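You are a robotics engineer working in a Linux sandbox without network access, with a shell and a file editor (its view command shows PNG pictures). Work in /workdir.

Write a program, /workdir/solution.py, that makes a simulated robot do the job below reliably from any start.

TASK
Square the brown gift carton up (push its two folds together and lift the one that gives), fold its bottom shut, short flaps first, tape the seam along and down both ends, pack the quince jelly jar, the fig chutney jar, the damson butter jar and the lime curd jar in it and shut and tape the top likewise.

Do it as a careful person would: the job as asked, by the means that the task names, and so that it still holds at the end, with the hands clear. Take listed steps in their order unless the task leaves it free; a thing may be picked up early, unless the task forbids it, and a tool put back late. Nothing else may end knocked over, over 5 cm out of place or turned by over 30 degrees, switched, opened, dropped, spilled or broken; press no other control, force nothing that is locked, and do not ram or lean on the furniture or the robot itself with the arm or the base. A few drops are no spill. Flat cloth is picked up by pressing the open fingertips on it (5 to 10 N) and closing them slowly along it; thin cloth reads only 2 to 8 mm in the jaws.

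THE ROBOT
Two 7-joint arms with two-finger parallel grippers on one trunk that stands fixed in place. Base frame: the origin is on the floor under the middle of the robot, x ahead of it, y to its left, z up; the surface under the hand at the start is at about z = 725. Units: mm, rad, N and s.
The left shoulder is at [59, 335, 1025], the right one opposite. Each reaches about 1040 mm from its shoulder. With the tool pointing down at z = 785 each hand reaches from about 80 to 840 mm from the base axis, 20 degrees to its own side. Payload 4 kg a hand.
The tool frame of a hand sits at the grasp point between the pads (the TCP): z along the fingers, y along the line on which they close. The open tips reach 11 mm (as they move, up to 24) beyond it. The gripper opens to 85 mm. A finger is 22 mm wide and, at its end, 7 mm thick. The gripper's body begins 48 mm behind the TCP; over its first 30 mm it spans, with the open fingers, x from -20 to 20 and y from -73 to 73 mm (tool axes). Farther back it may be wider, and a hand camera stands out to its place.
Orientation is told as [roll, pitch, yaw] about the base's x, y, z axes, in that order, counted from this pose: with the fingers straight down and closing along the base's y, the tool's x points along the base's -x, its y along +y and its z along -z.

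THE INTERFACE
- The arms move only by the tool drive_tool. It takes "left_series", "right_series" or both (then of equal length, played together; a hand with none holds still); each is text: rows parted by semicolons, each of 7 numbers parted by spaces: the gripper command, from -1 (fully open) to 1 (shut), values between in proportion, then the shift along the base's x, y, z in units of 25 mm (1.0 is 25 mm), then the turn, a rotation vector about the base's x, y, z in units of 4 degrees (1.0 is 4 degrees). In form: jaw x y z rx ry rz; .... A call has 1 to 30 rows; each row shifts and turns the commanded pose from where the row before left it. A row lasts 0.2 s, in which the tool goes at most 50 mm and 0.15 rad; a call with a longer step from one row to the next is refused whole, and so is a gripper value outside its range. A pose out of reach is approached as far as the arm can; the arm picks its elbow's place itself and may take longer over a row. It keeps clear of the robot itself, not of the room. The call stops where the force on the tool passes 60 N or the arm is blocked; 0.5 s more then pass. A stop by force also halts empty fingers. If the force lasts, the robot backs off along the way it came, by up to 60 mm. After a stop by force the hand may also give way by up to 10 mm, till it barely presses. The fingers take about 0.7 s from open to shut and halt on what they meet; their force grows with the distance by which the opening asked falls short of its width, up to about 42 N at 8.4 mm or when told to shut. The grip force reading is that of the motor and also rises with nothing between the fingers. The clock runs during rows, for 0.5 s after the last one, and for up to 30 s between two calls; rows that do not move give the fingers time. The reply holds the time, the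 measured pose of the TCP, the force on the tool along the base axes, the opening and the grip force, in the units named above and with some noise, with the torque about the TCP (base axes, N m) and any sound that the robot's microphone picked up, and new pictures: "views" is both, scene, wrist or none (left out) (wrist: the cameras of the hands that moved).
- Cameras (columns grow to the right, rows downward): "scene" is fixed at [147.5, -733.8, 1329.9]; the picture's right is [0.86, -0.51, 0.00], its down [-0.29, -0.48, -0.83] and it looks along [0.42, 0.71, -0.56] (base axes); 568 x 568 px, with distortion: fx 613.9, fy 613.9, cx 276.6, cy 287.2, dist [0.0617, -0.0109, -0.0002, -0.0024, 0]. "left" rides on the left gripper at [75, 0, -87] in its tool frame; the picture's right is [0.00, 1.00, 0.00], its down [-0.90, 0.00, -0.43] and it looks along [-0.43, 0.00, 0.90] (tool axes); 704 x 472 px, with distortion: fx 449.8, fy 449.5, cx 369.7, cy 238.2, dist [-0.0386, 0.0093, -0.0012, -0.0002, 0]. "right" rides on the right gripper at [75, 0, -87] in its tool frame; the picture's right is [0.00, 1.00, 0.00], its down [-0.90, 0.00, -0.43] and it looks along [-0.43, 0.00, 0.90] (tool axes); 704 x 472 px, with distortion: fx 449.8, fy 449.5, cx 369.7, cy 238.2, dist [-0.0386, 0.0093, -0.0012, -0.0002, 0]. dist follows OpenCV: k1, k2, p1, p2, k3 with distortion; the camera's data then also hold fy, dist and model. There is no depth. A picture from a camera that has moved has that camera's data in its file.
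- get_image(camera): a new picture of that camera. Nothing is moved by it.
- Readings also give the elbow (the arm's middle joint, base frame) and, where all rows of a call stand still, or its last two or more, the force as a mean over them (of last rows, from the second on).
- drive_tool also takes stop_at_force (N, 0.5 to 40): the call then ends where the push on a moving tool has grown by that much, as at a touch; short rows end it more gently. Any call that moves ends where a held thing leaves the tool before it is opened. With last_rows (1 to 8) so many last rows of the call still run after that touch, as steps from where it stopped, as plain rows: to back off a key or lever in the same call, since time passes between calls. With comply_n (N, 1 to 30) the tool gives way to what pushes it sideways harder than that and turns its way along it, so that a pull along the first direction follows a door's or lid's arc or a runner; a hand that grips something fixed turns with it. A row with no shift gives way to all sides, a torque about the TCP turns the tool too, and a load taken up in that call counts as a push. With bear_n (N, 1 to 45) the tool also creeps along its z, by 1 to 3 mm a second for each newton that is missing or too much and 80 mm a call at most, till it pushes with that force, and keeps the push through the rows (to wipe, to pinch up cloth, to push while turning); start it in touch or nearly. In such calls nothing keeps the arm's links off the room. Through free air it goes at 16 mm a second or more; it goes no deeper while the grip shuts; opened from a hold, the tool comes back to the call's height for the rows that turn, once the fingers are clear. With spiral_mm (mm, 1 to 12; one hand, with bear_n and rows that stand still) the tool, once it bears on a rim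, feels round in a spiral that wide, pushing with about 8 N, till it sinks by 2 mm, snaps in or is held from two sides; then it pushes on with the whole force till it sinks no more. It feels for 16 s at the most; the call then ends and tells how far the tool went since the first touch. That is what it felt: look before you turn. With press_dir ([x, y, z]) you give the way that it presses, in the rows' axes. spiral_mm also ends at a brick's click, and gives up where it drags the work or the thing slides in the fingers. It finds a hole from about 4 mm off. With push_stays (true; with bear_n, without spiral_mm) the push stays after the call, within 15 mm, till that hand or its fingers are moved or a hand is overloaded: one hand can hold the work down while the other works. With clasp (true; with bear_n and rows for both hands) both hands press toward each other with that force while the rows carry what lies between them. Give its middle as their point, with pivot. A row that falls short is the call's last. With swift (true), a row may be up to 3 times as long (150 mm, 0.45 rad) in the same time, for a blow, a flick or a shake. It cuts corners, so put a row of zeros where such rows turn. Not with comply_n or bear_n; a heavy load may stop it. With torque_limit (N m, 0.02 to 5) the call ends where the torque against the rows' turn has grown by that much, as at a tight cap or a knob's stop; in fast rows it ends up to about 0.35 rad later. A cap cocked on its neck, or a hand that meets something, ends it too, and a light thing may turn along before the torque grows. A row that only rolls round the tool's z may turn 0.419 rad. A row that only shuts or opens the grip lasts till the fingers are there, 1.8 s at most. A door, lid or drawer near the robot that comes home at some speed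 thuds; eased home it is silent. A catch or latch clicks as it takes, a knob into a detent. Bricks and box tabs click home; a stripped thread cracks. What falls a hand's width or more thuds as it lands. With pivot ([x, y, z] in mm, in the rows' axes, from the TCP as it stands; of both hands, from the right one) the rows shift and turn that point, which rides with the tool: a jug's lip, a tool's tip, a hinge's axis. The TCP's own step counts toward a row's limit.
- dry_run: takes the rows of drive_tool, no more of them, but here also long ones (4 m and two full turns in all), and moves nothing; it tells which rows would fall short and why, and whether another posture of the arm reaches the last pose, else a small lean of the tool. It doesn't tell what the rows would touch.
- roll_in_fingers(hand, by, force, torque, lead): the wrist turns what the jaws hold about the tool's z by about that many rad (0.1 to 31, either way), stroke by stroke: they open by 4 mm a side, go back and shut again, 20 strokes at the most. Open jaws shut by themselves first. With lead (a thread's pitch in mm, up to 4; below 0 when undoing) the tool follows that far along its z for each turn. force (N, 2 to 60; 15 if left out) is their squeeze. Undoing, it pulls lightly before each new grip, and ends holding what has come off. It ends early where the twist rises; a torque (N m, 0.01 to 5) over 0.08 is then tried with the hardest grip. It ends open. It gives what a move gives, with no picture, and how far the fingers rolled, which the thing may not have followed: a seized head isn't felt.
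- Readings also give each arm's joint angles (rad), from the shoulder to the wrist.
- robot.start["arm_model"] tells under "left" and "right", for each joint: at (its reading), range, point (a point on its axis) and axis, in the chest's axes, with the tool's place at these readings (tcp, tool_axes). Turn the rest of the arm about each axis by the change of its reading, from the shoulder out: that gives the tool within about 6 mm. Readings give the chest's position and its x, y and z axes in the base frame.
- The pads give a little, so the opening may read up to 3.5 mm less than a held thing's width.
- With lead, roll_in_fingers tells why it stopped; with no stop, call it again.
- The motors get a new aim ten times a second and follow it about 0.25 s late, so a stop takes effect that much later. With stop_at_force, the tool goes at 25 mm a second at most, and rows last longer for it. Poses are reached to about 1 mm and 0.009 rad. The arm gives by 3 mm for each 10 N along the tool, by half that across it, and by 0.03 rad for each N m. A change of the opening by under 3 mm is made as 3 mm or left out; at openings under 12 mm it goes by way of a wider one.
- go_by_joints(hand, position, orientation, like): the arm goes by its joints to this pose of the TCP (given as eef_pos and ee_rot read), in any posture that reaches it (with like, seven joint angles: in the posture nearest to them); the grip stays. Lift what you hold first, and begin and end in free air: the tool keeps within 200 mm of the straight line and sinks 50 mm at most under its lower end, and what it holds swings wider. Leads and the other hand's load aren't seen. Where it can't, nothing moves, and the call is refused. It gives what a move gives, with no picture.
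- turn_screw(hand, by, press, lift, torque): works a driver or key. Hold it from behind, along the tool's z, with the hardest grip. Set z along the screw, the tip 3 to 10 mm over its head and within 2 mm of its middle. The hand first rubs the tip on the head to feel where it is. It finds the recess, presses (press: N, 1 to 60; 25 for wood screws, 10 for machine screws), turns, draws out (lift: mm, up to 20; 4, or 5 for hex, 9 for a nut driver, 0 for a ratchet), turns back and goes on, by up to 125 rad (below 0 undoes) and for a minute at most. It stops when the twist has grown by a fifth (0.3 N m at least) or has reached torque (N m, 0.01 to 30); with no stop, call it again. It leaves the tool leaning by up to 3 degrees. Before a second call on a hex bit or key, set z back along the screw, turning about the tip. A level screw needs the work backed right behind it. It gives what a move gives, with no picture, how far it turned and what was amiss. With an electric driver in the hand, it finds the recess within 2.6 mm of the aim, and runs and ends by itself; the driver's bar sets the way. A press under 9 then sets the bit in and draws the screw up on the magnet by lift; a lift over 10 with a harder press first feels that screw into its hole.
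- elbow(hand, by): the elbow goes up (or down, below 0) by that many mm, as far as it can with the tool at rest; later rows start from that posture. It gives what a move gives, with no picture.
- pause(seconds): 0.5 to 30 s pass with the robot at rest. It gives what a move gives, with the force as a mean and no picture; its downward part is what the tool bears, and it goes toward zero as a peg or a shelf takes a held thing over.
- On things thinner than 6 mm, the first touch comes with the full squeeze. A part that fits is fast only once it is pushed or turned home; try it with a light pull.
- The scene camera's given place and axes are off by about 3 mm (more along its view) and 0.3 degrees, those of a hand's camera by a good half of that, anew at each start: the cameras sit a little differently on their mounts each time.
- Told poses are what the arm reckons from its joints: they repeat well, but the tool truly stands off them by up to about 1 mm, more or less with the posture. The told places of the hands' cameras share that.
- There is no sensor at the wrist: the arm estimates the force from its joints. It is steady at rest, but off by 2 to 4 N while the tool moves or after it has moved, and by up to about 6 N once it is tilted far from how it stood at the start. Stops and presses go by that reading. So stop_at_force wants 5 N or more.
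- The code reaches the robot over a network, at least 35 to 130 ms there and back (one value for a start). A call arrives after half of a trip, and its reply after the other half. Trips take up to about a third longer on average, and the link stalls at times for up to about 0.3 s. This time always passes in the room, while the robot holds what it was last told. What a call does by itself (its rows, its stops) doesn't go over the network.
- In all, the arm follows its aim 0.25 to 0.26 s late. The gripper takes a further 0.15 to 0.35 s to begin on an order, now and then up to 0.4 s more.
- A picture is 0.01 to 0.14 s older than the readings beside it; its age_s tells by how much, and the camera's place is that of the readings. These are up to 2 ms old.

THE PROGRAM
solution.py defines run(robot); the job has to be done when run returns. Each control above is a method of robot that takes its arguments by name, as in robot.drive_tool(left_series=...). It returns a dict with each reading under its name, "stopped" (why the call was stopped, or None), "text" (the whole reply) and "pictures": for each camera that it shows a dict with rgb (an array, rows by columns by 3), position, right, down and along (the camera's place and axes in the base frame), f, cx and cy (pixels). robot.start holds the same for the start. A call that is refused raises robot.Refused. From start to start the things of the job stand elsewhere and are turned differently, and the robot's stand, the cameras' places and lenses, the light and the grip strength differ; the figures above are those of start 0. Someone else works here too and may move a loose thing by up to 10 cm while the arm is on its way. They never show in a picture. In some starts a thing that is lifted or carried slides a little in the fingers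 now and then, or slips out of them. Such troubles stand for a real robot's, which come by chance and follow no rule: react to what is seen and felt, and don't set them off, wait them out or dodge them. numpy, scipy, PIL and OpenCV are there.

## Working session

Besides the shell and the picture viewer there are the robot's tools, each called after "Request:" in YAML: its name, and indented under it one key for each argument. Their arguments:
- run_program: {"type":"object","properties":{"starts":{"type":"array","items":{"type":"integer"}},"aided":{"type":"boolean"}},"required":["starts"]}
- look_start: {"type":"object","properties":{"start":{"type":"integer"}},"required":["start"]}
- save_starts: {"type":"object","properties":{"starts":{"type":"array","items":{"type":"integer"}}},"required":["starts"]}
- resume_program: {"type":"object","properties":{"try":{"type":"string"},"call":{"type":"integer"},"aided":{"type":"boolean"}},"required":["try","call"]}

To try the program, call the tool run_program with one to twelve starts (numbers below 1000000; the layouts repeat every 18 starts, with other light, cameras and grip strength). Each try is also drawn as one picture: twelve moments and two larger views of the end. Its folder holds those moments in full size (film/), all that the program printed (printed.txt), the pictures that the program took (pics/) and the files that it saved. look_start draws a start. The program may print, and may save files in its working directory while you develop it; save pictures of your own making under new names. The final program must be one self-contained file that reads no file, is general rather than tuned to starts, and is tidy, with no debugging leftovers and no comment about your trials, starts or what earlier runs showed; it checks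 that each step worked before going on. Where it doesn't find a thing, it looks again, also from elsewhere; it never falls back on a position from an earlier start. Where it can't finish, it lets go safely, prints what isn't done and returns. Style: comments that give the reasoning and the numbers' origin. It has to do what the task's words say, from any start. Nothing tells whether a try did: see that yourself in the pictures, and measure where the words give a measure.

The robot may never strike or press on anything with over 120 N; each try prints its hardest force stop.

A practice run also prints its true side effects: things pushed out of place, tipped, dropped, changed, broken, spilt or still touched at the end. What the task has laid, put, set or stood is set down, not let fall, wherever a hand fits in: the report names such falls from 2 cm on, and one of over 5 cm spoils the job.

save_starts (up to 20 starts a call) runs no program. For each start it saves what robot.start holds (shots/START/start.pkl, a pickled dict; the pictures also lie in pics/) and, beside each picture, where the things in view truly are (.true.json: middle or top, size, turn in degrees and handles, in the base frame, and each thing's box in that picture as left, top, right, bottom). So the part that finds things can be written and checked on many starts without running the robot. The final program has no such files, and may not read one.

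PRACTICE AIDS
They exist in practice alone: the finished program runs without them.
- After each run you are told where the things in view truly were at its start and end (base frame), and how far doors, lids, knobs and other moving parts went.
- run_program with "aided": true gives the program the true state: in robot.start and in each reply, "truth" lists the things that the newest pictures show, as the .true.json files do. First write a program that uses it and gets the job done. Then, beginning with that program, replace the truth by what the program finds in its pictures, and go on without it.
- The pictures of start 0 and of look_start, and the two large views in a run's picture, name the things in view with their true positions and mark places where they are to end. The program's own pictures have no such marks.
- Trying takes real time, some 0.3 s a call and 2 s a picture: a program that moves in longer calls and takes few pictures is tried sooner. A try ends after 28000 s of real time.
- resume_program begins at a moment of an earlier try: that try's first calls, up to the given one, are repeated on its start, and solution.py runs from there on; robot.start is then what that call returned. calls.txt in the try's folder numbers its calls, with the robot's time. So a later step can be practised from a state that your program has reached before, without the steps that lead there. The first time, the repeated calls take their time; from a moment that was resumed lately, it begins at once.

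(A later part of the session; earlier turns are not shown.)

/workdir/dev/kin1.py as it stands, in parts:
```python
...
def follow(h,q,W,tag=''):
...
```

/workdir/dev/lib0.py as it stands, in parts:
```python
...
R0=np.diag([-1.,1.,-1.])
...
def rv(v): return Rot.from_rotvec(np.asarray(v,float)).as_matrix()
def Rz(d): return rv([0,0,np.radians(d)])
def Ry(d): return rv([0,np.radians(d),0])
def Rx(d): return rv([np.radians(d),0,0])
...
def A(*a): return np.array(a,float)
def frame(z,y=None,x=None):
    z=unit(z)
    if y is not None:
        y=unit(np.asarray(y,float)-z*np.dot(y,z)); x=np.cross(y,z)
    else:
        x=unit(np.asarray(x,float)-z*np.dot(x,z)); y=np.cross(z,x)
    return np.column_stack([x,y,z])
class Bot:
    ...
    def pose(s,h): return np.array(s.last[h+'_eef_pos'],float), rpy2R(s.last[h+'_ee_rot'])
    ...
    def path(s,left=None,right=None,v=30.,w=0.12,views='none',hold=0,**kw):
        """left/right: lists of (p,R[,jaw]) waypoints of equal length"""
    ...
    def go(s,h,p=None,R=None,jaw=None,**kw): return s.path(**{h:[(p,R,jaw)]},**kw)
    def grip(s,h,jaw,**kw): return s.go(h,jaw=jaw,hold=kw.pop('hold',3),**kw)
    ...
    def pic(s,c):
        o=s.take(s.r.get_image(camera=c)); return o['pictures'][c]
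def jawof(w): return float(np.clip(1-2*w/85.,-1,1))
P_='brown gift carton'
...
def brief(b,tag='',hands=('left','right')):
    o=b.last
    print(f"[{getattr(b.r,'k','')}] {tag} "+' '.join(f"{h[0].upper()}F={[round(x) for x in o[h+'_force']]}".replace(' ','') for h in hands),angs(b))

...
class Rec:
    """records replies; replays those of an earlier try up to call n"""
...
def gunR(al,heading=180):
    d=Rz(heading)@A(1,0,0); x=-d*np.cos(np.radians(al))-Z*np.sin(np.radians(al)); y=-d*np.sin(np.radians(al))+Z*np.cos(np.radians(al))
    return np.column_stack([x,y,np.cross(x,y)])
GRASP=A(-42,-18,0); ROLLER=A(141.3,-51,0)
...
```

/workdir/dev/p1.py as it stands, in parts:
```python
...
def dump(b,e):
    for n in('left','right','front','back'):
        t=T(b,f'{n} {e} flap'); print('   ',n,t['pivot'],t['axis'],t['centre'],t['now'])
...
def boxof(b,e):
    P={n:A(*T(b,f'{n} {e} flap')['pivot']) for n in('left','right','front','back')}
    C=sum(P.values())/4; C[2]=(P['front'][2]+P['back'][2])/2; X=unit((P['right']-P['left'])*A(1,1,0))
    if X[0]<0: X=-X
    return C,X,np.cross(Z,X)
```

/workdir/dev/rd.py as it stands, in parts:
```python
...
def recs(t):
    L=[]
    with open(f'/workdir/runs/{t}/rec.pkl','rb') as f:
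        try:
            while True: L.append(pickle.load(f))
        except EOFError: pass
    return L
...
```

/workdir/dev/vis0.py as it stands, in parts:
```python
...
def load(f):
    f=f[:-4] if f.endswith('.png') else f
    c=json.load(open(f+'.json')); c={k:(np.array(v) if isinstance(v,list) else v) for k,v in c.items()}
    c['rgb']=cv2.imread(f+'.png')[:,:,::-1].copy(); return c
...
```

```bash
cd /workdir/dev; cat kin0.py kin1.py vis0.py rd.py mont.py; cat e26.py | tail -25; cat ../shots/17/pics/*scene.true.json | head -c 5000; ls ../shots/17/pics ../runs
```

```text
class Kin:
    def __init__(s,start,h):
        m=start['arm_model'][h]; C=np.array(start['chest axes']).T; c=np.array(start['chest position'])
        s.at=np.array(m['at']); s.lo,s.hi=np.array(m['range']).T
        s.pt=np.array(m['point'])@C.T+c; s.ax=np.array(m['axis'])@C.T; s.ax/=np.linalg.norm(s.ax,axis=1)[:,None]
        s.tcp=C@np.array(m['tcp'])+c; s.R=Rot.from_matrix(C@np.array(m['tool_axes']).T).as_matrix()
    def fk(s,q):
        R=np.eye(3); t=np.zeros(3); P=[]; X=[]
        for i in range(7):
            P.append(R@s.pt[i]+t); X.append(R@s.ax[i])
            r=cv2.Rodrigues(s.ax[i]*(q[i]-s.at[i]))[0]; t=t+R@(s.pt[i]-r@s.pt[i]); R=R@r
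        return R@s.tcp+t,R@s.R,np.array(P),np.array(X)
    def ik(s,p,R,q,it=60,mg=0.05):
        q=np.array(q,float)
        for _ in range(it):
            pp,RR,P,X=s.fk(q); e=np.r_[(p-pp)/300,cv2.Rodrigues(R@RR.T)[0].ravel()]
            if np.linalg.norm(e)<1e-3: return q,True
            J=np.vstack([np.cross(X,pp-P).T/300,X.T])
            d=J.T@np.linalg.solve(J@J.T+1e-3*np.eye(6),e)
            f=~(((q>=s.hi-mg)&(d>0))|((q<=s.lo+mg)&(d<0)))
            if not f.all(): J=J*f; d=J.T@np.linalg.solve(J@J.T+1e-3*np.eye(6),e)
            q=np.clip(q+d*min(1,0.4/max(1e-9,np.abs(d).max())),s.lo+mg,s.hi-mg)
        return q,False
exec(open('/workdir/dev/lib0.py').read()); exec(open('/workdir/dev/kin0.py').read())
np.set_printoptions(precision=2,suppress=True,linewidth=200)
S0=pickle.load(open('/workdir/shots/0/start.pkl','rb')); K={h:Kin(S0,h) for h in('left','right')}
def swivel(k,q,sg):
    _,_,P,_=k.fk(q); s,e,w=P[1],P[3],P[5]; n=unit(w-s); up=unit(Z-n*n[2]); out=np.cross(up,n)*sg
    return np.degrees(np.arctan2((e-s)@out,(e-s)@up))
def iks(h,p,R,sw,q0=None):
    from scipy.optimize import least_squares
    k=K[h]; sg=1 if h=='left' else -1
    def f(q):
        pp,RR,P,X=k.fk(q); return np.r_[(p-pp)/300,cv2.Rodrigues(R@RR.T)[0].ravel(),np.radians((swivel(k,q,sg)-sw+180)%360-180)]
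    best=None
    for d5 in(0,1.5,-1.5,3):
      for d7 in(0,-2.5):
        q=k.at.copy() if q0 is None else q0.copy(); q[4]+=d5; q[6]+=d7
        r=least_squares(f,q,method='lm',max_nfev=400); q=(r.x+np.pi)%(2*np.pi)-np.pi
        if r.cost<1e-6 and q[3]>0:
            if q[1]<0: q[0]+=np.pi; q[1]*=-1; q[2]+=np.pi
            if q[5]<0: q[4]+=np.pi; q[5]*=-1; q[6]+=np.pi
            return (q+np.pi)%(2*np.pi)-np.pi
    return None
def table(h,items,sws=(0,30,60,90)):
    for n,(p,R) in items:
        out=[]
        for sw in sws:
            q=iks(h,p,R,sw); out.append('-'*20 if q is None else ' '.join(f'{np.degrees(x):4.0f}' for x in q[3:]))
        print(f'{n:18s}',' | '.join(out),'  W',np.round(p-R[:,2]*310))
def follow(h,q,W,tag=''):
    k=K[h]; p,R,_,_=k.fk(q); Q=[q]; bad=0
    for w in W:
        p1=p if w[0] is None else w[0]; R1=R if w[1] is None else w[1]
        dr=Rot.from_matrix(R1@R.T).as_rotvec(); n=int(max(1,np.linalg.norm(p1-p)/30,np.linalg.norm(dr)/0.12))
        for i in range(1,n+1):
            q,ok=k.ik(p+(p1-p)*i/n,rv(dr*i/n)@R,q,mg=0); Q.append(q); bad+=not ok
        p,R=p1,R1
    Q=np.degrees(Q); sg=1 if h=='left' else -1
    print(f"{tag:14s} {'BAD%d'%bad if bad else 'ok'} sw {swivel(k,np.radians(Q[0]),sg):.0f}->{swivel(k,q,sg):.0f} q2max {Q[:,1].max():.0f} q4 {Q[:,3].min():.0f}..{Q[:,3].max():.0f} q5 {Q[:,4].min():.0f}..{Q[:,4].max():.0f} q6 {Q[:,5].min():.0f}..{Q[:,5].max():.0f} q7 {Q[:,6].min():.0f}..{Q[:,6].max():.0f} elbow {np.round(k.fk(q)[2][3])}")
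    return q
RG=Rz(180)@R0
def gunpose(c,al,heading=180):
    G=gunR(al,heading); return (np.asarray(c,float)+G@(GRASP-ROLLER),G@RG)
import json,cv2,numpy as np
def load(f):
    f=f[:-4] if f.endswith('.png') else f
    c=json.load(open(f+'.json')); c={k:(np.array(v) if isinstance(v,list) else v) for k,v in c.items()}
    c['rgb']=cv2.imread(f+'.png')[:,:,::-1].copy(); return c
def Kof(c): return np.array([[c['f'],0,c['cx']],[0,c['fy'],c['cy']],[0,0,1.]])
def Rof(c): return np.array([c['right'],c['down'],c['along']])
def project(c,P):
    P=np.asarray(P,float); sh=P.shape[:-1]; q=(P.reshape(-1,3)-c['position'])@Rof(c).T
    x=q[:,0]/q[:,2]; y=q[:,1]/q[:,2]; k1,k2,p1,p2,k3=c['dist']; r2=x*x+y*y; d=1+k1*r2+k2*r2*r2+k3*r2**3
    u=c['f']*(x*d+2*p1*x*y+p2*(r2+2*x*x))+c['cx']; v=c['fy']*(y*d+p1*(r2+2*y*y)+2*p2*x*y)+c['cy']
    bad=(q[:,2]<1)|(r2>2); u[bad]=-1e4; v[bad]=-1e4
    return np.stack([u,v],-1).reshape(*sh,2)
def ray(c,uv):
    n=cv2.undistortPoints(np.asarray(uv,float).reshape(-1,1,2),Kof(c),np.asarray(c['dist'],float)).reshape(-1,2)
    d=np.c_[n,np.ones(len(n))]@Rof(c); return d/np.linalg.norm(d,axis=1)[:,None]
def onz(c,uv,z):
    d=ray(c,uv); return c['position']+d*((z-c['position'][2])/d[:,2])[:,None]
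def tri(obs):
    M=np.zeros((3,3)); b=np.zeros(3)
    for c,uv in obs:
        d=ray(c,[uv])[0]; N=np.eye(3)-np.outer(d,d); M+=N; b+=N@c['position']
    return np.linalg.solve(M,b)
def ortho(c,o,ex,ey,xr,yr,s):
    X,Y=np.meshgrid(np.arange(xr[0],xr[1],1/s),np.arange(yr[1],yr[0],-1/s))
    uv=project(c,np.asarray(o)+X[...,None]*np.asarray(ex)+Y[...,None]*np.asarray(ey)).astype(np.float32)
    return cv2.remap(c['rgb'],uv[...,0],uv[...,1],cv2.INTER_CUBIC)
def grid(im,xr,yr,s,st=10):
    im=im.copy()
    for x in range(int(np.ceil(xr[0]/st))*st,int(xr[1]),st):
        for y in range(int(np.ceil(yr[0]/st))*st,int(yr[1]),st):
            cv2.circle(im,(int(round((x-xr[0])*s)),int(round((yr[1]-y)*s))),1,(0,255,255),-1)
        cv2.putText(im,str(x),(int((x-xr[0])*s)-10,12),0,0.35,(255,255,255),1)
    for y in range(int(np.ceil(yr[0]/st))*st,int(yr[1]),st): cv2.putText(im,str(y),(0,int((yr[1]-y)*s)+4),0,0.35,(255,255,255),1)
    return im
import pickle,sys
def recs(t):
    L=[]
    with open(f'/workdir/runs/{t}/rec.pkl','rb') as f:
        try:
            while True: L.append(pickle.load(f))
        except EOFError: pass
    return L
if __name__=='__main__':
    L=recs(sys.argv[1])
    for k in sys.argv[2:]:
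        n,a,o=L[int(k)]; print(n,{x:(y[:200] if isinstance(y,str) else y) for x,y in a.items()}); print('\n'.join(l[:200] for l in o['text'].split('\n') if not l.startswith(('truth','chest'))))
import sys,cv2,numpy as np,os
# mont.py out cols scale files...
out,cols,sc=sys.argv[1],int(sys.argv[2]),float(sys.argv[3]); fs=sys.argv[4:]
ims=[]
for f in fs:
    im=cv2.imread(f); im=cv2.resize(im,None,fx=sc,fy=sc,interpolation=cv2.INTER_AREA if sc<1 else cv2.INTER_CUBIC)
    cv2.putText(im,os.path.basename(f)[:-4],(5,18),0,0.6,(0,255,255),2); ims.append(im)
H=max(i.shape[0] for i in ims); W=max(i.shape[1] for i in ims)
rows=(len(ims)+cols-1)//cols
M=np.zeros((rows*H,cols*W,3),np.uint8)
for k,i in enumerate(ims): M[k//cols*H:k//cols*H+i.shape[0],k%cols*W:k%cols*W+i.shape[1]]=i
cv2.imwrite(out,M)
    g=b.truth['red tape gun']; G0=Rz(g['yaw']); pg=A(*g['centre'])+G0@GRASP
    b.path(right=[(A(500,-450,1000),RG),(pg+Z*120,G0@RG,jawof(50)),(pg,G0@RG)]); b.grip('right',1)
    PV=A(141.3,-51,-29); pv=A(*g['centre'])+G0@PV
    def up(t,lift=0):
        G=Rz(g['yaw']+(-20-g['yaw'])*t)@Ry(25*t*t)@Rx(75*t); return (pv+Z*(12*np.sqrt(1-G[2,2]**2)+lift)+G@(GRASP-PV),G@RG)
    def inhand(tag):
        p,R=b.pose('right'); G=R@RG.T; g=b.truth['red tape gun']; c=G.T@(A(*g['centre'])-p)+GRASP; h=G.T@(A(*g['handles'][0])-p)+GRASP
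        print(f'[{b.r.k}]',tag,np.round(c,1),np.round(h,1),g['tilt'],round(np.degrees(np.arccos(G[2,2]))),b.last['right_force'],b.last['right_wrist_torque'])
    b.pic('right'); inhand('grip')
    for T in((.1,.2,.3),(.45,.6),(.8,1)):
        b.path(right=[up(t) for t in T],w=0.08,views='scene'); inhand(T[-1])
    b.go('right',b.cmd['right'][0]+Z*100,Rz(-20)@Ry(35)@Rx(90)@RG,views='both'); inhand('up')
    P=lambda x,z,al:gunpose(C+X*x+Z*z,al,hd)
    p,R=P(130,60,90)
    b.path(right=[(A(500,-450,1050),Ry(60)@Rx(90)@RG),(p-Y*100,R),(p,R),P(130,-48,90)],hold=3,views='both'); gb(b,'behind',C,X); inhand('behind')
    def sb(t): p,R=b.pose('right'); r=p+R@RG.T@(ROLLER-GRASP)-C; print(f'[{b.r.k}]',t,round(r@X),round(r[2]),b.last['right_force'],b.last['right_wrist_torque'][1],b.last['right_grip_width'],b.last['left_force'])
    b.go('left',b.cmd['left'][0]-Z*3,v=2,hold=1)
    b.go('right',*P(125,-42,108),hold=2); sb('free')
    o=b.go('right',*P(108,-42,108),v=5,hold=2); sb(108)
    for x in (104,100,97): b.go('right',*P(x,-42,108),v=5,hold=1); sb(x)
    for z in(-35,-28,-21,-14,-8): b.go('right',*P(x,z,108),v=4,hold=1); sb(z)
    for x,z in((104,-4),(108,2),(106,9),(100,12),(92,11),(84,11),(76,11),(68,11),(60,11),(52,11)): b.go('right',*P(x,z,108),v=4,hold=1); sb((x,z))
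    b.pic('scene'); inhand('back'); brief(b)
def run(robot):
    b=Bot(Rec(robot,'039_start17',76)); square(b); stand(b); close(b); tape(b)
{"time_s": 0.0, "things": [{"name": "brown gift carton", "centre": [478.0, -160.0, 727.0], "size": [190.0, 96.0, 4.0], "yaw": -97.0, "tilt": 0, "foot_top_z": [725.0, 728.0]}, {"name": "quince jelly jar", "centre": [424.0, 155.0, 760.0], "size": [50.0, 50.0, 62.0], "yaw": -123.0, "tilt": 0, "foot_top_z": [729.0, 791.0], "box": [178, 218, 202, 250]}, {"name": "brown gift carton inside", "top": [436.0, -154.0, 798.0], "size": [178.0, 128.0], "yaw": -97.0}, {"name": "fig chutney jar", "centre": [393.0, 75.0, 760.0], "size": [50.0, 50.0, 62.0], "yaw": -114.0, "tilt": 0, "foot_top_z": [729.0, 791.0], "box": [170, 241, 196, 274]}, {"name": "damson butter jar", "centre": [508.0, 123.0, 760.0], "size": [50.0, 50.0, 62.0], "yaw": -105.0, "tilt": 0, "foot_top_z": [729.0, 791.0], "box": [217, 220, 239, 251]}, {"name": "lime curd jar", "centre": [476.0, 42.0, 760.0], "size": [50.0, 50.0, 62.0], "yaw": -96.0, "tilt": 0, "foot_top_z": [729.0, 791.0], "box": [210, 242, 234, 277]}, {"name": "yellow jar tray", "centre": [450.0, 99.0, 731.0], "size": [190.0, 200.0, 12.0], "yaw": -111.0, "tilt": 0, "foot_top_z": [725.0, 737.0], "box": [156, 229, 253, 286]}, {"name": "brown gift carton back wall", "centre": [460.0, -298.0, 736.0], "moves": "turns", "axis": [-0.99, 0.13, 0.0], "pivot": [448.0, -393.0, 734.0], "now": 178.0, "shut_open": [90.0, 0.0], "box": [223, 343, 292, 439]}, {"name": "brown gift carton left wall", "centre": [481.0, -135.0, 733.0], "moves": "turns", "axis": [-0.99, 0.13, 0.0], "pivot": [472.0, -204.0, 734.0], "now": 2.0, "shut_open": [90.0, 0.0], "box": [219, 297, 271, 350]}, {"name": "brown gift carton left top flap", "centre": [560.0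, -145.0, 733.0], "handles": [[587.0, -149.0, 733.0]], "moves": "turns", "axis": [0.13, 0.99, -0.03], "pivot": [525.0, -140.0, 733.0], "now": 0.0, "shut_open": [90.0, 0.0], "box": [261, 294, 306, 343]}, {"name": "brown gift carton back top flap", "centre": [543.0, -309.0, 736.0], "handles": [[570.0, -313.0, 736.0]], "moves": "turns", "axis": [0.13, 0.99, 0.0], "pivot": [508.0, -305.0, 736.0], "now": 0.0, "shut_open": [90.0, 0.0], "box": [273, 340, 331, 428]}, {"name": "brown gift carton front top flap", "centre": [561.0, -171.0, 727.0], "handles": [[588.0, -174.0, 727.0]], "moves": "turns", "axis": [-0.13, -0.99, 0.0], "pivot": [526.0, -166.0, 727.0], "now": 0.0, "shut_open": [90.0, 0.0], "box": [273, 295, 308, 345]}, {"name": "brown gift carton right wall", "centre": [457.0, -324.0, 729.0], "moves": "turns", "axis": [-0.99, 0.13, 0.0], "pivot": [466.0, -254.0, 728.0], "now": 2.0, "shut_open": [90.0, 0.0], "box": [235, 430, 290, 440]}, {"name": "brown gift carton right top flap", "centre": [536.0, -334.0, 729.0], "handles": [[563.0, -337.0, 729.0]], "moves": "turns", "axis": [-0.13, -0.99, 0.03], "pivot": [500.0, -329.0, 729.0], "now": -0.0, "shut_open": [90.0, 0.0], "box": [291, 423, 329, 430]}, {"name": "brown gift carton left bottom flap", "centre": [402.0, -124.0, 733.0], "handles": [[372.0, -143.0, 734.0]], "moves": "turns", "axis": [-0.13, -0.99, 0.03], "pivot": [437.0, -129.0, 733.0], "now": 0.0, "shut_open": [90.0, 0.0], "box": [187, 303, 226, 354]}, {"name": "brown gift carton back bottom flap", "centre": [377.0, -288.0, 736.0], "handles": [[346.0, -314.0, 736.0]], "moves": "turns", "axis": [-0.13, -0.99, 0.0], "pivot": [412.0, -292.0, 736.0], "now": 0.0, "shut_open": [90.0, 0.0], "box": [186, 352, 233, 444]}]}../runs:
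002_start1
003_start3
004_start17
005_start17
006_start17
007_start17
008_start17
009_start17
010_start17
011_start15
012_start15
013_start17
014_start17
015_start17
016_start17
017_start17
018_start17
019_start17
020_start17
021_start17
022_start17
023_start17
024_start17
025_start17
026_start17
027_start17
028_start17
029_start17
030_start17
031_start17
032_start17
033_start17
034_start17
035_start17
036_start17
037_start17
038_start17
039_start17
040_start17

../shots/17/pics:
000_left.json
000_left.png
000_left.true.json
000_right.json
000_right.png
000_right.true.json
000_scene.json
000_scene.png
000_scene.true.json
```

View /workdir/start0/pics/000_scene.png

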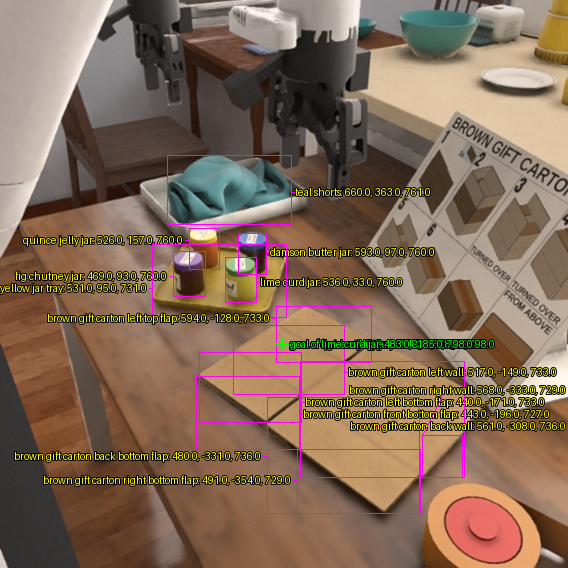

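```bash
cd /workdir/runs; tail -8 038_start17/calls.txt | cut -c1-200; tail -22 038_start17/printed.txt | cut -c1-250; cd ../dev; python3 rd.py 038_start17 -1 | cut -c1-220; python3 - <<'E'
from rd import recs
L=recs('038_start17')
T={}
for n,a,o in L:
    if isinstance(o,dict):
        for t in o.get('truth') or []: T[t['name']]=t
    if n=='start': 
        for t in o['truth']: 
            if 'carton' not in t['name']: print(t)
print(len(L))
for k,t in T.items():
    if 'gun' in k or k=='brown gift carton' or 'tape' in k or 'inside' in k: print(t)
E
```

```text
98 235.4 s drive_tool
99 235.4 s get_image
100 241.3 s drive_tool
101 243.9 s drive_tool
102 245.6 s drive_tool
103 247.0 s drive_tool
104 247.8 s drive_tool
105 247.8 s get_image
[100] 40 -124 -33 [-2.5, 0.1, -3.4]
[101] 55 -116 -28 [-2.5, 0.4, -2.8]
[102] 65 -117 -28 [-1.9, 0.8, -3.5]
[103] 70 -114 -28 [-3.8, 0.3, -3.0]
   # heard: snap
[104] 70 -114 -28 [-4.9, -0.1, -1.5]
get_image {'camera': 'left'}
taken
{'name': 'quince jelly jar', 'centre': [424.0, 155.0, 760.0], 'size': [50.0, 50.0, 62.0], 'yaw': -123.0, 'tilt': 0, 'foot_top_z': [729.0, 791.0]}
{'name': 'fig chutney jar', 'centre': [393.0, 75.0, 760.0], 'size': [50.0, 50.0, 62.0], 'yaw': -114.0, 'tilt': 0, 'foot_top_z': [729.0, 791.0]}
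{'name': 'damson butter jar', 'centre': [508.0, 123.0, 760.0], 'size': [50.0, 50.0, 62.0], 'yaw': -105.0, 'tilt': 0, 'foot_top_z': [729.0, 791.0]}
{'name': 'lime curd jar', 'centre': [476.0, 42.0, 760.0], 'size': [50.0, 50.0, 62.0], 'yaw': -96.0, 'tilt': 0, 'foot_top_z': [729.0, 791.0]}
{'name': 'yellow jar tray', 'centre': [450.0, 99.0, 731.0], 'size': [190.0, 200.0, 12.0], 'yaw': -111.0, 'tilt': 0, 'foot_top_z': [725.0, 737.0]}
106
{'name': 'brown gift carton', 'centre': [496.0, -307.0, 844.0], 'size': [190.0, 96.0, 4.0], 'yaw': 2.0, 'tilt': 90, 'foot_top_z': [796.0, 892.0]}
{'name': 'brown gift carton inside', 'top': [493.0, -235.0, 886.0], 'size': [178.0, 128.0], 'yaw': 2.0}
{'name': 'red tape gun', 'centre': [379.0, -240.0, 1016.0], 'size': [307.0, 125.0, 58.0], 'yaw': -4.0, 'tilt': 88, 'foot_top_z': [850.0, 1182.0], 'handles': [[333.0, -238.0, 1099.0]]}
```

```bash
cd /workdir/dev; python3 - <<'E'
import json,glob
from rd import recs
L=recs('038_start17')
for i,(n,a,o) in enumerate(L):
    if isinstance(o,dict):
        for t in o.get('truth') or []:
            if 'gun' in t['name'] and i<70: print(i,t)
    if i>68: break
for s in range(18):
    T={}
    for f in glob.glob(f'../shots/{s}/pics/*.true.json'):
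        for t in json.load(open(f))['things']: T[t['name']]=t
    c=json.load(open(f'../shots/{s}/pics/000_scene.json'))
    f=lambda n:(f"{T[n]['centre'][0]:.0f},{T[n]['centre'][1]:.0f},{T[n]['yaw']:.0f}" if n in T else '-')
    print(s,'carton',f('brown gift carton'),'gun',f('red tape gun'),'tray',f('yellow jar tray'),'cam',[round(x) for x in c['position']],[k for k in T if 'carton' not in k and 'jar' not in k and 'gun' not in k])
E
```

```text
20 {'name': 'red tape gun', 'centre': [485.0, -568.0, 754.0], 'size': [307.0, 125.0, 58.0], 'yaw': 10.0, 'tilt': 0, 'foot_top_z': [725.0, 783.0], 'handles': [[395.0, -601.0, 754.0]]}
21 {'name': 'red tape gun', 'centre': [485.0, -568.0, 754.0], 'size': [307.0, 125.0, 58.0], 'yaw': 10.0, 'tilt': 0, 'foot_top_z': [725.0, 783.0], 'handles': [[395.0, -601.0, 754.0]]}
22 {'name': 'red tape gun', 'centre': [485.0, -568.0, 754.0], 'size': [307.0, 125.0, 58.0], 'yaw': 10.0, 'tilt': 0, 'foot_top_z': [725.0, 783.0], 'handles': [[395.0, -601.0, 754.0]]}
23 {'name': 'red tape gun', 'centre': [485.0, -568.0, 754.0], 'size': [307.0, 125.0, 58.0], 'yaw': 10.0, 'tilt': 0, 'foot_top_z': [725.0, 783.0], 'handles': [[395.0, -601.0, 754.0]]}
24 {'name': 'red tape gun', 'centre': [485.0, -568.0, 754.0], 'size': [307.0, 125.0, 58.0], 'yaw': 10.0, 'tilt': 0, 'foot_top_z': [725.0, 783.0], 'handles': [[395.0, -601.0, 754.0]]}
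25 {'name': 'red tape gun', 'centre': [485.0, -568.0, 754.0], 'size': [307.0, 125.0, 58.0], 'yaw': 10.0, 'tilt': 0, 'foot_top_z': [725.0, 783.0], 'handles': [[395.0, -601.0, 754.0]]}
27 {'name': 'red tape gun', 'centre': [485.0, -568.0, 754.0], 'size': [307.0, 125.0, 58.0], 'yaw': 10.0, 'tilt': 0, 'foot_top_z': [725.0, 783.0], 'handles': [[395.0, -601.0, 754.0]]}
46 {'name': 'red tape gun', 'centre': [485.0, -568.0, 754.0], 'size': [307.0, 125.0, 58.0], 'yaw': 10.0, 'tilt': 0, 'foot_top_z': [725.0, 783.0], 'handles': [[395.0, -601.0, 754.0]]}
66 {'name': 'red tape gun', 'centre': [485.0, -568.0, 754.0], 'size': [307.0, 125.0, 58.0], 'yaw': 10.0, 'tilt': 0, 'foot_top_z': [725.0, 783.0], 'handles': [[395.0, -601.0, 754.0]]}
67 {'name': 'red tape gun', 'centre': [485.0, -569.0, 754.0], 'size': [307.0, 125.0, 58.0], 'yaw': 10.0, 'tilt': 0, 'foot_top_z': [725.0, 783.0], 'handles': [[396.0, -603.0, 754.0]]}
68 {'name': 'red tape gun', 'centre': [485.0, -569.0, 754.0], 'size': [307.0, 125.0, 58.0], 'yaw': 10.0, 'tilt': 0, 'foot_top_z': [725.0, 783.0], 'handles': [[396.0, -603.0, 754.0]]}
69 {'name': 'red tape gun', 'centre': [494.0, -562.0, 780.0], 'size': [307.0, 125.0, 58.0], 'yaw': 1.0, 'tilt': 22, 'foot_top_z': [722.0, 837.0], 'handles': [[401.0, -580.0, 778.0]]}
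0 carton 524,-174,-74 gun - tray 531,95,-132 cam [148, -734, 1330] ['teal shorts']
1 carton 585,-184,-84 gun - tray 551,89,172 cam [222, -700, 1454] []
2 carton 513,-157,177 gun - tray 398,116,-169 cam [332, -701, 1580] ['parcel leaflet']
3 carton 415,-131,-118 gun 429,-421,-14 tray 512,163,-162 cam [85, 429, 1480] ['parcel leaflet']
4 carton 417,-181,-114 gun - tray - cam [267, -676, 1504] ['parcel leaflet']
5 carton 469,-143,-96 gun - tray 454,174,22 cam [210, -539, 1578] []
6 carton 517,-225,-102 gun - tray 409,127,5 cam [21, 334, 1499] ['parcel leaflet']
7 carton 465,-88,-115 gun - tray 481,196,76 cam [163, 624, 1448] ['teal shorts', 'shallow washing tub']
8 carton 473,-199,-79 gun - tray 497,103,-106 cam [196, -116, 1710] ['parcel leaflet']
9 carton 506,-110,-73 gun - tray 602,135,-88 cam [348, -706, 1501] []
10 carton 510,-167,-97 gun - tray 424,112,102 cam [118, -744, 1421] []
11 carton 502,-130,-106 gun - tray 578,139,-62 cam [117, 352, 1528] ['teal shorts']
12 carton 588,-136,-113 gun 525,-447,-27 tray - cam [218, -732, 1340] []
13 carton 535,-37,-84 gun - tray - cam [193, 622, 1492] ['parcel leaflet', 'teal shorts']
14 carton 498,-177,-99 gun 520,-514,-3 tray 538,95,-78 cam [191, 312, 1560] []
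15 carton 444,-229,-91 gun 417,-553,-2 tray 544,13,108 cam [36, 306, 1462] []
16 carton 530,-128,-87 gun 468,-471,5 tray 597,133,-85 cam [266, 876, 1539] []
17 carton 478,-160,-97 gun - tray 450,99,-111 cam [338, -838, 1499] []
```

```bash
cd /workdir/dev; cat > t7.py <<'E'
exec(open('kin1.py').read())
rad=np.radians
X,Y=A(1,0,0),A(0,1,0)
def hand(s,c,th,be,W=72):
    B=Ry(th); z=B@(-s*Y*np.cos(rad(be))-Z*np.sin(rad(be))); x=B@(-s*Y*np.sin(rad(be))+Z*np.cos(rad(be)))
    R=frame(z,x=x); pt=c+s*Y*W+(B@Z*22 if be>0 else 0*Z)
    return pt-R@A(11 if be>0 else -11,0,20),R
for cx,cy in((480,-235),(470,-170),(500,-250)):
  for my in (cy,-120):
    print(cx,cy,my)
    for h,s in(('left',1),('right',-1)):
        q=K[h].at.copy()
        c=lambda z,y=cy:A(cx,y,z)
        W=[(A(480,cy+s*170,1050),Rz(90*s)@R0),hand(s,c(880),0,55,100),hand(s,c(815),0,55)]
        q=follow(h,q,W,h+' app')
        W=[hand(s,c(900),0,55)]+[hand(s,c(900+40*np.sin(rad(t)),cy+(my-cy)*np.sin(rad(t))),t,55*np.cos(rad(t))) for t in range(10,181,10)]+[hand(s,c(795),180,-55)]
        q=follow(h,q,W,h+' flip')
E
python3 t7.py
```

```text
480 -235 -235
left app       ok sw 16->24 q2max 49 q4 50..91 q5 -15..13 q6 25..91 q7 43..153 elbow [ 363.  244. 1304.]
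left flip      ok sw 24->33 q2max 84 q4 63..123 q5 -175..-14 q6 -32..67 q7 49..115 elbow [ 402.  263. 1261.]
right app      ok sw 36->34 q2max 49 q4 79..103 q5 -4..28 q6 48..86 q7 86..142 elbow [ 252. -579. 1304.]
right flip     ok sw 34->5 q2max 71 q4 62..121 q5 -64..-2 q6 48..105 q7 -49..105 elbow [ 319. -468. 1326.]
480 -235 -120
left app       ok sw 16->24 q2max 49 q4 50..91 q5 -15..13 q6 25..91 q7 43..153 elbow [ 363.  244. 1304.]
left flip      ok sw 24->33 q2max 75 q4 70..131 q5 -175..-14 q6 -32..70 q7 49..103 elbow [ 401.  262. 1261.]
right app      ok sw 36->34 q2max 49 q4 79..103 q5 -4..28 q6 48..86 q7 86..142 elbow [ 252. -579. 1304.]
right flip     ok sw 34->9 q2max 69 q4 70..129 q5 -78..-2 q6 43..94 q7 -52..105 elbow [ 313. -484. 1324.]
470 -170 -170
left app       ok sw 16->23 q2max 45 q4 62..100 q5 -21..13 q6 23..86 q7 47..153 elbow [ 355.  291. 1322.]
left flip      ok sw 23->34 q2max 75 q4 72..131 q5 -175..-20 q6 -30..69 q7 53..106 elbow [ 399.  319. 1273.]
right app      ok sw 36->33 q2max 47 q4 79..109 q5 -6..28 q6 40..86 q7 78..142 elbow [ 269. -551. 1315.]
right flip     ok sw 33->10 q2max 69 q4 71..129 q5 -74..-4 q6 40..96 q7 -55..101 elbow [ 318. -452. 1334.]
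470 -170 -120
left app       ok sw 16->23 q2max 45 q4 62..100 q5 -21..13 q6 23..86 q7 47..153 elbow [ 355.  291. 1322.]
left flip      ok sw 23->34 q2max 72 q4 75..134 q5 -175..-20 q6 -30..71 q7 53..100 elbow [ 399.  319. 1273.]
right app      ok sw 36->33 q2max 47 q4 79..109 q5 -6..28 q6 40..86 q7 78..142 elbow [ 269. -551. 1315.]
right flip     ok sw 33->12 q2max 69 q4 74..132 q5 -82..-4 q6 38..91 q7 -56..101 elbow [ 316. -461. 1332.]
500 -250 -250
left app       ok sw 16->24 q2max 51 q4 47..85 q5 -13..13 q6 28..93 q7 42..153 elbow [ 370.  233. 1292.]
left flip      ok sw 24->33 q2max 86 q4 56..118 q5 -175..-13 q6 -35..71 q7 49..114 elbow [ 407.  252. 1250.]
right app      ok sw 36->35 q2max 51 q4 79..98 q5 -2..28 q6 52..86 q7 88..142 elbow [ 260. -584. 1294.]
right flip     ok sw 35->5 q2max 74 q4 54..117 q5 -62..-0 q6 52..110 q7 -50..105 elbow [ 328. -472. 1317.]
500 -250 -120
left app       ok sw 16->24 q2max 51 q4 47..85 q5 -13..13 q6 28..93 q7 42..153 elbow [ 370.  233. 1292.]
left flip      ok sw 24->33 q2max 75 q4 65..128 q5 -175..-13 q6 -35..73 q7 49..100 elbow [ 407.  251. 1250.]
right app      ok sw 36->35 q2max 51 q4 79..98 q5 -2..28 q6 52..86 q7 88..142 elbow [ 260. -584. 1294.]
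right flip     ok sw 35->8 q2max 71 q4 65..126 q5 -76..-0 q6 43..97 q7 -52..105 elbow [ 322. -486. 1315.]
```

```bash
cd /workdir/dev; cat > e27.py <<'E'
RG=Rz(180)@R0
def gunpose(c,al,heading=180):
    G=gunR(al,heading); return (np.asarray(c,float)+G@(GRASP-ROLLER),G@RG)
def tipz(w): return 24+57*(np.sqrt(1-(w/114-0.103)**2)-0.9947)
def putback(b,gc,gyaw):
    C,X,Y=boxof(b,'bottom'); hd=180+np.degrees(np.arctan2(X[1],X[0])); C=C+Z*1.75
    P=lambda x,z,al:gunpose(C+X*x+Z*z,al,hd)
    PV=A(141.3,-51,-29); pv=gc+Rz(gyaw)@PV
    def up(t,lift=0):
        G=Rz(gyaw+(-20-gyaw)*t)@Ry(25*t*t)@Rx(75*t); return (pv+Z*(12*np.sqrt(1-G[2,2]**2)+lift)+G@(GRASP-PV),G@RG)
    def inhand(tag):
        p,R=b.pose('right'); G=R@RG.T; g=b.truth['red tape gun']; c=G.T@(A(*g['centre'])-p)+GRASP; h=G.T@(A(*g['handles'][0])-p)+GRASP
        print(tag,np.round(c,1),np.round(h,1),g['tilt'],round(np.degrees(np.arccos(G[2,2]))),b.last['right_force'],b.last['right_wrist_torque'])
    b.path(right=[P(-135,-25,70),P(-135,50,70)])
    p,R=b.cmd['left']; b.go('left',p-R[:,2]*100,views='scene'); brief(b,'L off')
    b.path(right=[(A(450,-420,1130),Ry(60)@Rx(90)@RG),(A(500,-450,1050),None),(up(1,100)[0],Rz(-20)@Ry(35)@Rx(90)@RG),up(1,10)],views='both'); inhand('over')
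    for T in((1,.8),(.6,.45),(.3,.2,.1,0)):
        b.path(right=[up(t) for t in T],w=0.08,v=12,views='both'); inhand(T[-1])
    b.grip('right',jawof(50)); b.go('right',b.cmd['right'][0]+Z*200,views='both'); print(b.truth['red tape gun'])
def flip(b):
    C,X,Y=boxof(b,'bottom'); w=50; D=72
    def hand(s,c,th,be,W=73.75):
        B=rv(Y*rad(th)); z=B@(-s*Y*np.cos(rad(be))-Z*np.sin(rad(be))); x=B@(-s*Y*np.sin(rad(be))+Z*np.cos(rad(be)))
        R=frame(z,x=x); pt=c+s*Y*W+B@Z*(11 if be>=0 else -11)
        return pt-R@A(11 if be>=0 else -11,0,tipz(w)),R,jawof(w)
    c0=C-Z*(D-12); c1=A(480,-150,950); c2=A(480,-200,725+D-12+2)
    both=lambda L:dict(left=[hand(1,*a) for a in L],right=[hand(-1,*a) for a in L])
    b.path(left=[(C+Y*170+Z*160,Rz(90)@R0,jawof(w))],right=[(A(480,-450,1050),Rz(-90)@R0,jawof(w))])
    b.path(**both([(c0+Z*90,0,45,110),(c0,0,45,100),(c0,0,45,78)]),views='scene'); brief(b,'near')
    def clasp(L,tag,**kw):
        for h,s in(('left',1),('right',-1)): b.cmd[h]=hand(s,*L[0])[:2]
        b.path(**both(L[1:]),bear_n=10,clasp=True,views='scene',**kw); brief(b,tag)
        print('    ',[np.round(b.pose(h)[0]-hand(s,*L[-1])[0],1).tolist() for h,s in(('left',1),('right',-1))],b.last['clock'],b.truth[P_+' inside'])
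    clasp([(c0,0,45)]*2,'clasp',hold=5)
    clasp([(c0,0,45),(c0+Z*70,0,45)]+[(c0+Z*70+(c1-c0-Z*70)*t,0,45*(1-t)) for t in np.linspace(0,1,7)[1:]],'lift',v=15)
    clasp([(c1,t,0) for t in np.linspace(0,90,10)],'roll90',w=0.1)
    clasp([(c1,t,0) for t in np.linspace(90,180,10)],'roll180',w=0.1)
    clasp([(c1+(c2+Z*70-c1)*t,180,-55*t) for t in np.linspace(0,1,8)],'tilt',v=15)
    clasp([(c2+Z*70,180,-55),(c2+Z*10,180,-55),(c2,180,-55)],'down',v=10)
    b.path(**both([(c2,180,-55,95),(c2+Z*200,180,-55,110)]),views='scene'); brief(b,'off'); dump(b,'top')
def run(robot):
    b=Bot(Rec(robot)); b.pic('scene')
    putback(b,A(485,-569,754),10.); flip(b)
E
cat lib0.py lib1.py p1.py p2.py e27.py > ../solution.py
```

```text
(no output)
```

Request:
resume_program:
  try: "038_start17"
  call: 105
  aided: true

```text
start 17: the program ran to its end; ended at 290 s after 18 calls; force stops 2, the hardest at 65 N; side effects: none; picture: runs/041_start17/film.png
truly, at the start (base frame, mm): brown gift carton middle [478.0, -160.0, 727.0], turned -97.0 degrees; quince jelly jar middle [424.0, 155.0, 760.0], turned -123.0 degrees; brown gift carton inside top [436.0, -154.0, 798.0], turned -97.0 degrees; fig chutney jar middle [393.0, 75.0, 760.0], turned -114.0 degrees; damson butter jar middle [508.0, 123.0, 760.0], turned -105.0 degrees; lime curd jar middle [476.0, 42.0, 760.0], turned -96.0 degrees; yellow jar tray middle [450.0, 99.0, 731.0], turned -111.0 degrees; brown gift carton back wall middle [460.0, -298.0, 736.0], turned to 178.0 degrees (shut 90.0, open 0.0); brown gift carton left wall middle [481.0, -135.0, 733.0], turned to 2.0 degrees (shut 90.0, open 0.0); brown gift carton left top flap middle [560.0, -145.0, 733.0], turned to 0.0 degrees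 (shut 90.0, open 0.0); brown gift carton back top flap middle [543.0, -309.0, 736.0], turned to 0.0 degrees (shut 90.0, open 0.0); brown gift carton front top flap middle [561.0, -171.0, 727.0], turned to 0.0 degrees (shut 90.0, open 0.0); brown gift carton right wall middle [457.0, -324.0, 729.0], turned to 2.0 degrees (shut 90.0, open 0.0); brown gift carton right top flap middle [536.0, -334.0, 729.0], turned to -0.0 degrees (shut 90.0, open 0.0); brown gift carton left bottom flap middle [402.0, -124.0, 733.0], turned to 0.0 degrees (shut 90.0, open 0.0); brown gift carton back bottom flap middle [377.0, -288.0, 736.0], turned to 0.0 degrees (shut 90.0, open 0.0)
truly, at the end (base frame, mm): brown gift carton middle [339.0, -259.0, 775.0], turned -163.0 degrees; quince jelly jar middle [424.0, 155.0, 760.0], turned -123.0 degrees; fig chutney jar middle [393.0, 75.0, 760.0], turned -114.0 degrees; damson butter jar middle [508.0, 123.0, 760.0], turned -105.0 degrees; lime curd jar middle [476.0, 42.0, 760.0], turned -96.0 degrees; brown gift carton left top flap middle [407.0, -163.0, 855.0], turned to 0.5 degrees (shut 90.0, open 0.0); brown gift carton left wall middle [407.0, -163.0, 775.0], turned to 87.3 degrees (shut 90.0, open 0.0); brown gift carton front top flap middle [339.0, -259.0, 859.0], turned to 1.0 degrees (shut 90.0, open 0.0); brown gift carton left bottom flap middle [373.0, -175.0, 731.0], turned to 89.9 degrees (shut 90.0, open 0.0); brown gift carton back top flap middle [290.0, -125.0, 859.0], turned to 0.8 degrees (shut 90.0, open 0.0); brown gift carton front bottom flap middle [328.0, -225.0, 727.0], turned to 90.2 degrees (shut 90.0, open 0.0); brown gift carton back wall middle [290.0, -124.0, 775.0], turned to 92.7 degrees (shut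 90.0, open 0.0); yellow jar tray middle [450.0, 99.0, 731.0], turned -111.0 degrees; brown gift carton back bottom flap middle [301.0, -158.0, 727.0], turned to 90.2 degrees (shut 90.0, open 0.0); brown gift carton right top flap middle [222.0, -221.0, 855.0], turned to 0.0 degrees (shut 90.0, open 0.0); brown gift carton right bottom flap middle [255.0, -208.0, 731.0], turned to 89.9 degrees (shut 90.0, open 0.0)
truly, parts that move: brown gift carton back wall turns from 90 (shut) to 0 (open) degrees: 178 at the start, 92.7 to 178 on the way, 92.7 at the end; brown gift carton left wall turns from 90 (shut) to 0 (open) degrees: 2 at the start, 2 to 87.3 on the way, 87.3 at the end; brown gift carton left top flap turns from 90 (shut) to 0 (open) degrees: 0 at the start, -1 to 0.6 on the way, 0.5 at the end; brown gift carton back top flap turns from 90 (shut) to 0 (open) degrees: 0 at the start, -0.6 to 1.5 on the way, 0.8 at the end; brown gift carton front top flap turns from 90 (shut) to 0 (open) degrees: 0 at the start, 0 to 2.1 on the way, 1 at the end; brown gift carton right wall turns from 90 (shut) to 0 (open) degrees: 2 at the start, 2 to 87.3 on the way, 87.3 at the end; brown gift carton right top flap turns from 90 (shut) to 0 (open) degrees: -0 at the start, -0 to -0 on the way, 0 at the end; brown gift carton left bottom flap turns from 90 (shut) to 0 (open) degrees: 0 at the start, 0 to 90 on the way, 89.9 at the end
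], [2.8, 1.3, -0.3]] 274.2 {'name': 'brown gift carton inside', 'top': [493.0, -227.0, 886.0], 'size': [178.0, 128.0], 'yaw': 2.0}
[13] lift LF=[2,11,-2] RF=[-3,-13,2] c=[481, -222, 961] yaw=2 tilt=91 LW=87 BW=93 b:90,90,90,90 
     [[2.6, -0.3, -10.0], [3.4, 0.9, -1.0]] 278.3 {'name': 'brown gift carton inside', 'top': [479.0, -149.0, 1003.0], 'size': [178.0, 128.0], 'yaw': 2.0}
[14] roll90 LF=[-2,8,3] RF=[0,-11,1] c=[500, -222, 950] yaw=-74 tilt=92 LW=87 BW=93 b:90,90,90,90 
     [[-0.2, -0.9, -7.4], [4.5, -0.1, -2.9]] 282.6 {'name': 'brown gift carton inside', 'top': [479.0, -149.0, 1003.0], 'size': [178.0, 128.0], 'yaw': 2.0}
   # stopped in row 2 (right hand): the held thing left the tool; the commanded pose is now the measured one
[15] roll180 LF=[1,0,-2] RF=[-3,0,1] c=[498, -223, 863] yaw=-171 tilt=91 LW=87 BW=93 b:90,90,90,90 
     [[0.4, -0.8, -8.2], [3.6, -0.7, -2.5]] 283.6 {'name': 'brown gift carton inside', 'top': [479.0, -149.0, 1003.0], 'size': [178.0, 128.0], 'yaw': 2.0}
   # stops so far: 1, the hardest at 65 N
   # stopped in row 12 (left hand): the force on the tool passed its limit at 65 N (the readings are from after the stop); the commanded pose is now the measured one
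[16] tilt LF=[3,3,9] RF=[-1,2,20] c=[478, -242, 832] yaw=171 tilt=85 LW=87 BW=93 b:90,90,90,90 
     [[10.3, 10.1, 53.2], [8.9, 29.5, 49.3]] 286.5 {'name': 'brown gift carton inside', 'top': [479.0, -149.0, 1003.0], 'size': [178.0, 128.0], 'yaw': 2.0}
   # stops so far: 2, the hardest at 65 N
   # stopped in row 7 (right hand): the force on the tool passed its limit at 63 N (the readings are from after the stop); the commanded pose is now the measured one
[17] down LF=[4,6,12] RF=[0,-2,37] c=[483, -238, 832] yaw=175 tilt=88 LW=87 BW=93 b:90,90,90,90 
     [[23.4, 13.2, 110.2], [17.4, 38.5, 112.7]] 288.3 {'name': 'brown gift carton inside', 'top': [479.0, -149.0, 1003.0], 'size': [178.0, 128.0], 'yaw': 2.0}
   # heard: thud
   # stops so far: 2, the hardest at 65 N
   # stopped in row 6 (left hand): the held thing left the tool; the commanded pose is now the measured one
[18] off LF=[1,0,0] RF=[-1,2,2] c=[339, -259, 775] yaw=-163 tilt=90 LW=87 BW=93 b:90,90,90,90 
    left [407.0, -163.0, 819.0] [0.34, -0.94, 0.0] [407.0, -163.0, 855.0] 0.5
    right [222.0, -221.0, 819.0] [-0.34, 0.94, 0.0] [222.0, -221.0, 855.0] 0.0
    front [339.0, -259.0, 823.0] [-0.95, -0.3, 0.0] [339.0, -259.0, 859.0] 1.0
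    back [290.0, -124.0, 823.0] [0.95, 0.3, 0.0] [290.0, -125.0, 859.0] 0.8
```

```bash
cd /workdir/runs/041_start17; cut -c1-220 printed.txt | head -22; ls pics; cd ../../dev; python3 mont.py ../tmp/m.png 4 0.62 $(ls ../runs/041_start17/pics/*scene.png | tail -9 | head -8)
```

```text
[3] L off LF=[0,-1,-2] RF=[-2,1,-3] c=[494, -300, 844] yaw=2 tilt=90 LW=87 BW=93 b:90,90,90,90 t:-1,-0,1,2 
over [ 0.1 -1.7  2.2] [-94.  -17.1  -0.7] 76 77 [-1.3, 0.7, -2.1] [-0.1, 0.3, -0.18]
0.8 [-0.7 -1.3  1.7] [-94.6 -16.7  -1.1] 61 62 [-1.6, 2.0, -2.9] [-0.06, 0.42, -0.13]
0.45 [-0.5 -1.5  0.9] [-93.6 -17.    0.6] 34 34 [0.3, 1.1, -2.5] [-0.23, 0.36, 0.12]
0 [ 0.3 -0.7  0.4] [-93.4 -17.8   1.3] 1 1 [0.9, 1.0, -0.9] [-0.2, 0.15, -0.02]
{'name': 'red tape gun', 'centre': [487.0, -570.0, 754.0], 'size': [307.0, 125.0, 58.0], 'yaw': 11.0, 'tilt': 0, 'foot_top_z': [725.0, 783.0], 'handles': [[398.0, -605.0, 754.0]]}
[11] near LF=[1,0,-2] RF=[0,1,2] c=[494, -300, 844] yaw=2 tilt=90 LW=87 BW=93 b:90,90,90,90 t:-1,-0,1,2 
[12] clasp LF=[1,11,1] RF=[1,-9,3] c=[496, -299, 844] yaw=2 tilt=90 LW=87 BW=93 b:90,90,90,90 
     [[0.5, -0.7, -10.0], [2.8, 1.3, -0.3]] 274.2 {'name': 'brown gift carton inside', 'top': [493.0, -227.0, 886.0], 'size': [178.0, 128.0], 'yaw': 2.0}
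[13] lift LF=[2,11,-2] RF=[-3,-13,2] c=[481, -222, 961] yaw=2 tilt=91 LW=87 BW=93 b:90,90,90,90 
     [[2.6, -0.3, -10.0], [3.4, 0.9, -1.0]] 278.3 {'name': 'brown gift carton inside', 'top': [479.0, -149.0, 1003.0], 'size': [178.0, 128.0], 'yaw': 2.0}
[14] roll90 LF=[-2,8,3] RF=[0,-11,1] c=[500, -222, 950] yaw=-74 tilt=92 LW=87 BW=93 b:90,90,90,90 
     [[-0.2, -0.9, -7.4], [4.5, -0.1, -2.9]] 282.6 {'name': 'brown gift carton inside', 'top': [479.0, -149.0, 1003.0], 'size': [178.0, 128.0], 'yaw': 2.0}
   # stopped in row 2 (right hand): the held thing left the tool; the commanded pose is now the measured one
[15] roll180 LF=[1,0,-2] RF=[-3,0,1] c=[498, -223, 863] yaw=-171 tilt=91 LW=87 BW=93 b:90,90,90,90 
     [[0.4, -0.8, -8.2], [3.6, -0.7, -2.5]] 283.6 {'name': 'brown gift carton inside', 'top': [479.0, -149.0, 1003.0], 'size': [178.0, 128.0], 'yaw': 2.0}
   # stops so far: 1, the hardest at 65 N
   # stopped in row 12 (left hand): the force on the tool passed its limit at 65 N (the readings are from after the stop); the commanded pose is now the measured one
[16] tilt LF=[3,3,9] RF=[-1,2,20] c=[478, -242, 832] yaw=171 tilt=85 LW=87 BW=93 b:90,90,90,90 
     [[10.3, 10.1, 53.2], [8.9, 29.5, 49.3]] 286.5 {'name': 'brown gift carton inside', 'top': [479.0, -149.0, 1003.0], 'size': [178.0, 128.0], 'yaw': 2.0}
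   # stops so far: 2, the hardest at 65 N
   # stopped in row 7 (right hand): the force on the tool passed its limit at 63 N (the readings are from after the stop); the commanded pose is now the measured one
150_left.json
150_left.png
151_scene.json
151_scene.png
153_scene.json
153_scene.png
154_right.json
154_right.png
154_scene.json
154_scene.png
155_right.json
155_right.png
155_scene.json
155_scene.png
156_right.json
156_right.png
156_scene.json
156_scene.png
157_right.json
157_right.png
157_scene.json
157_scene.png
159_right.json
159_right.png
159_scene.json
159_scene.png
161_scene.json
161_scene.png
162_scene.json
162_scene.png
163_scene.json
163_scene.png
164_scene.json
164_scene.png
165_scene.json
165_scene.png
166_scene.json
166_scene.png
167_scene.json
167_scene.png
168_scene.json
168_scene.png
```

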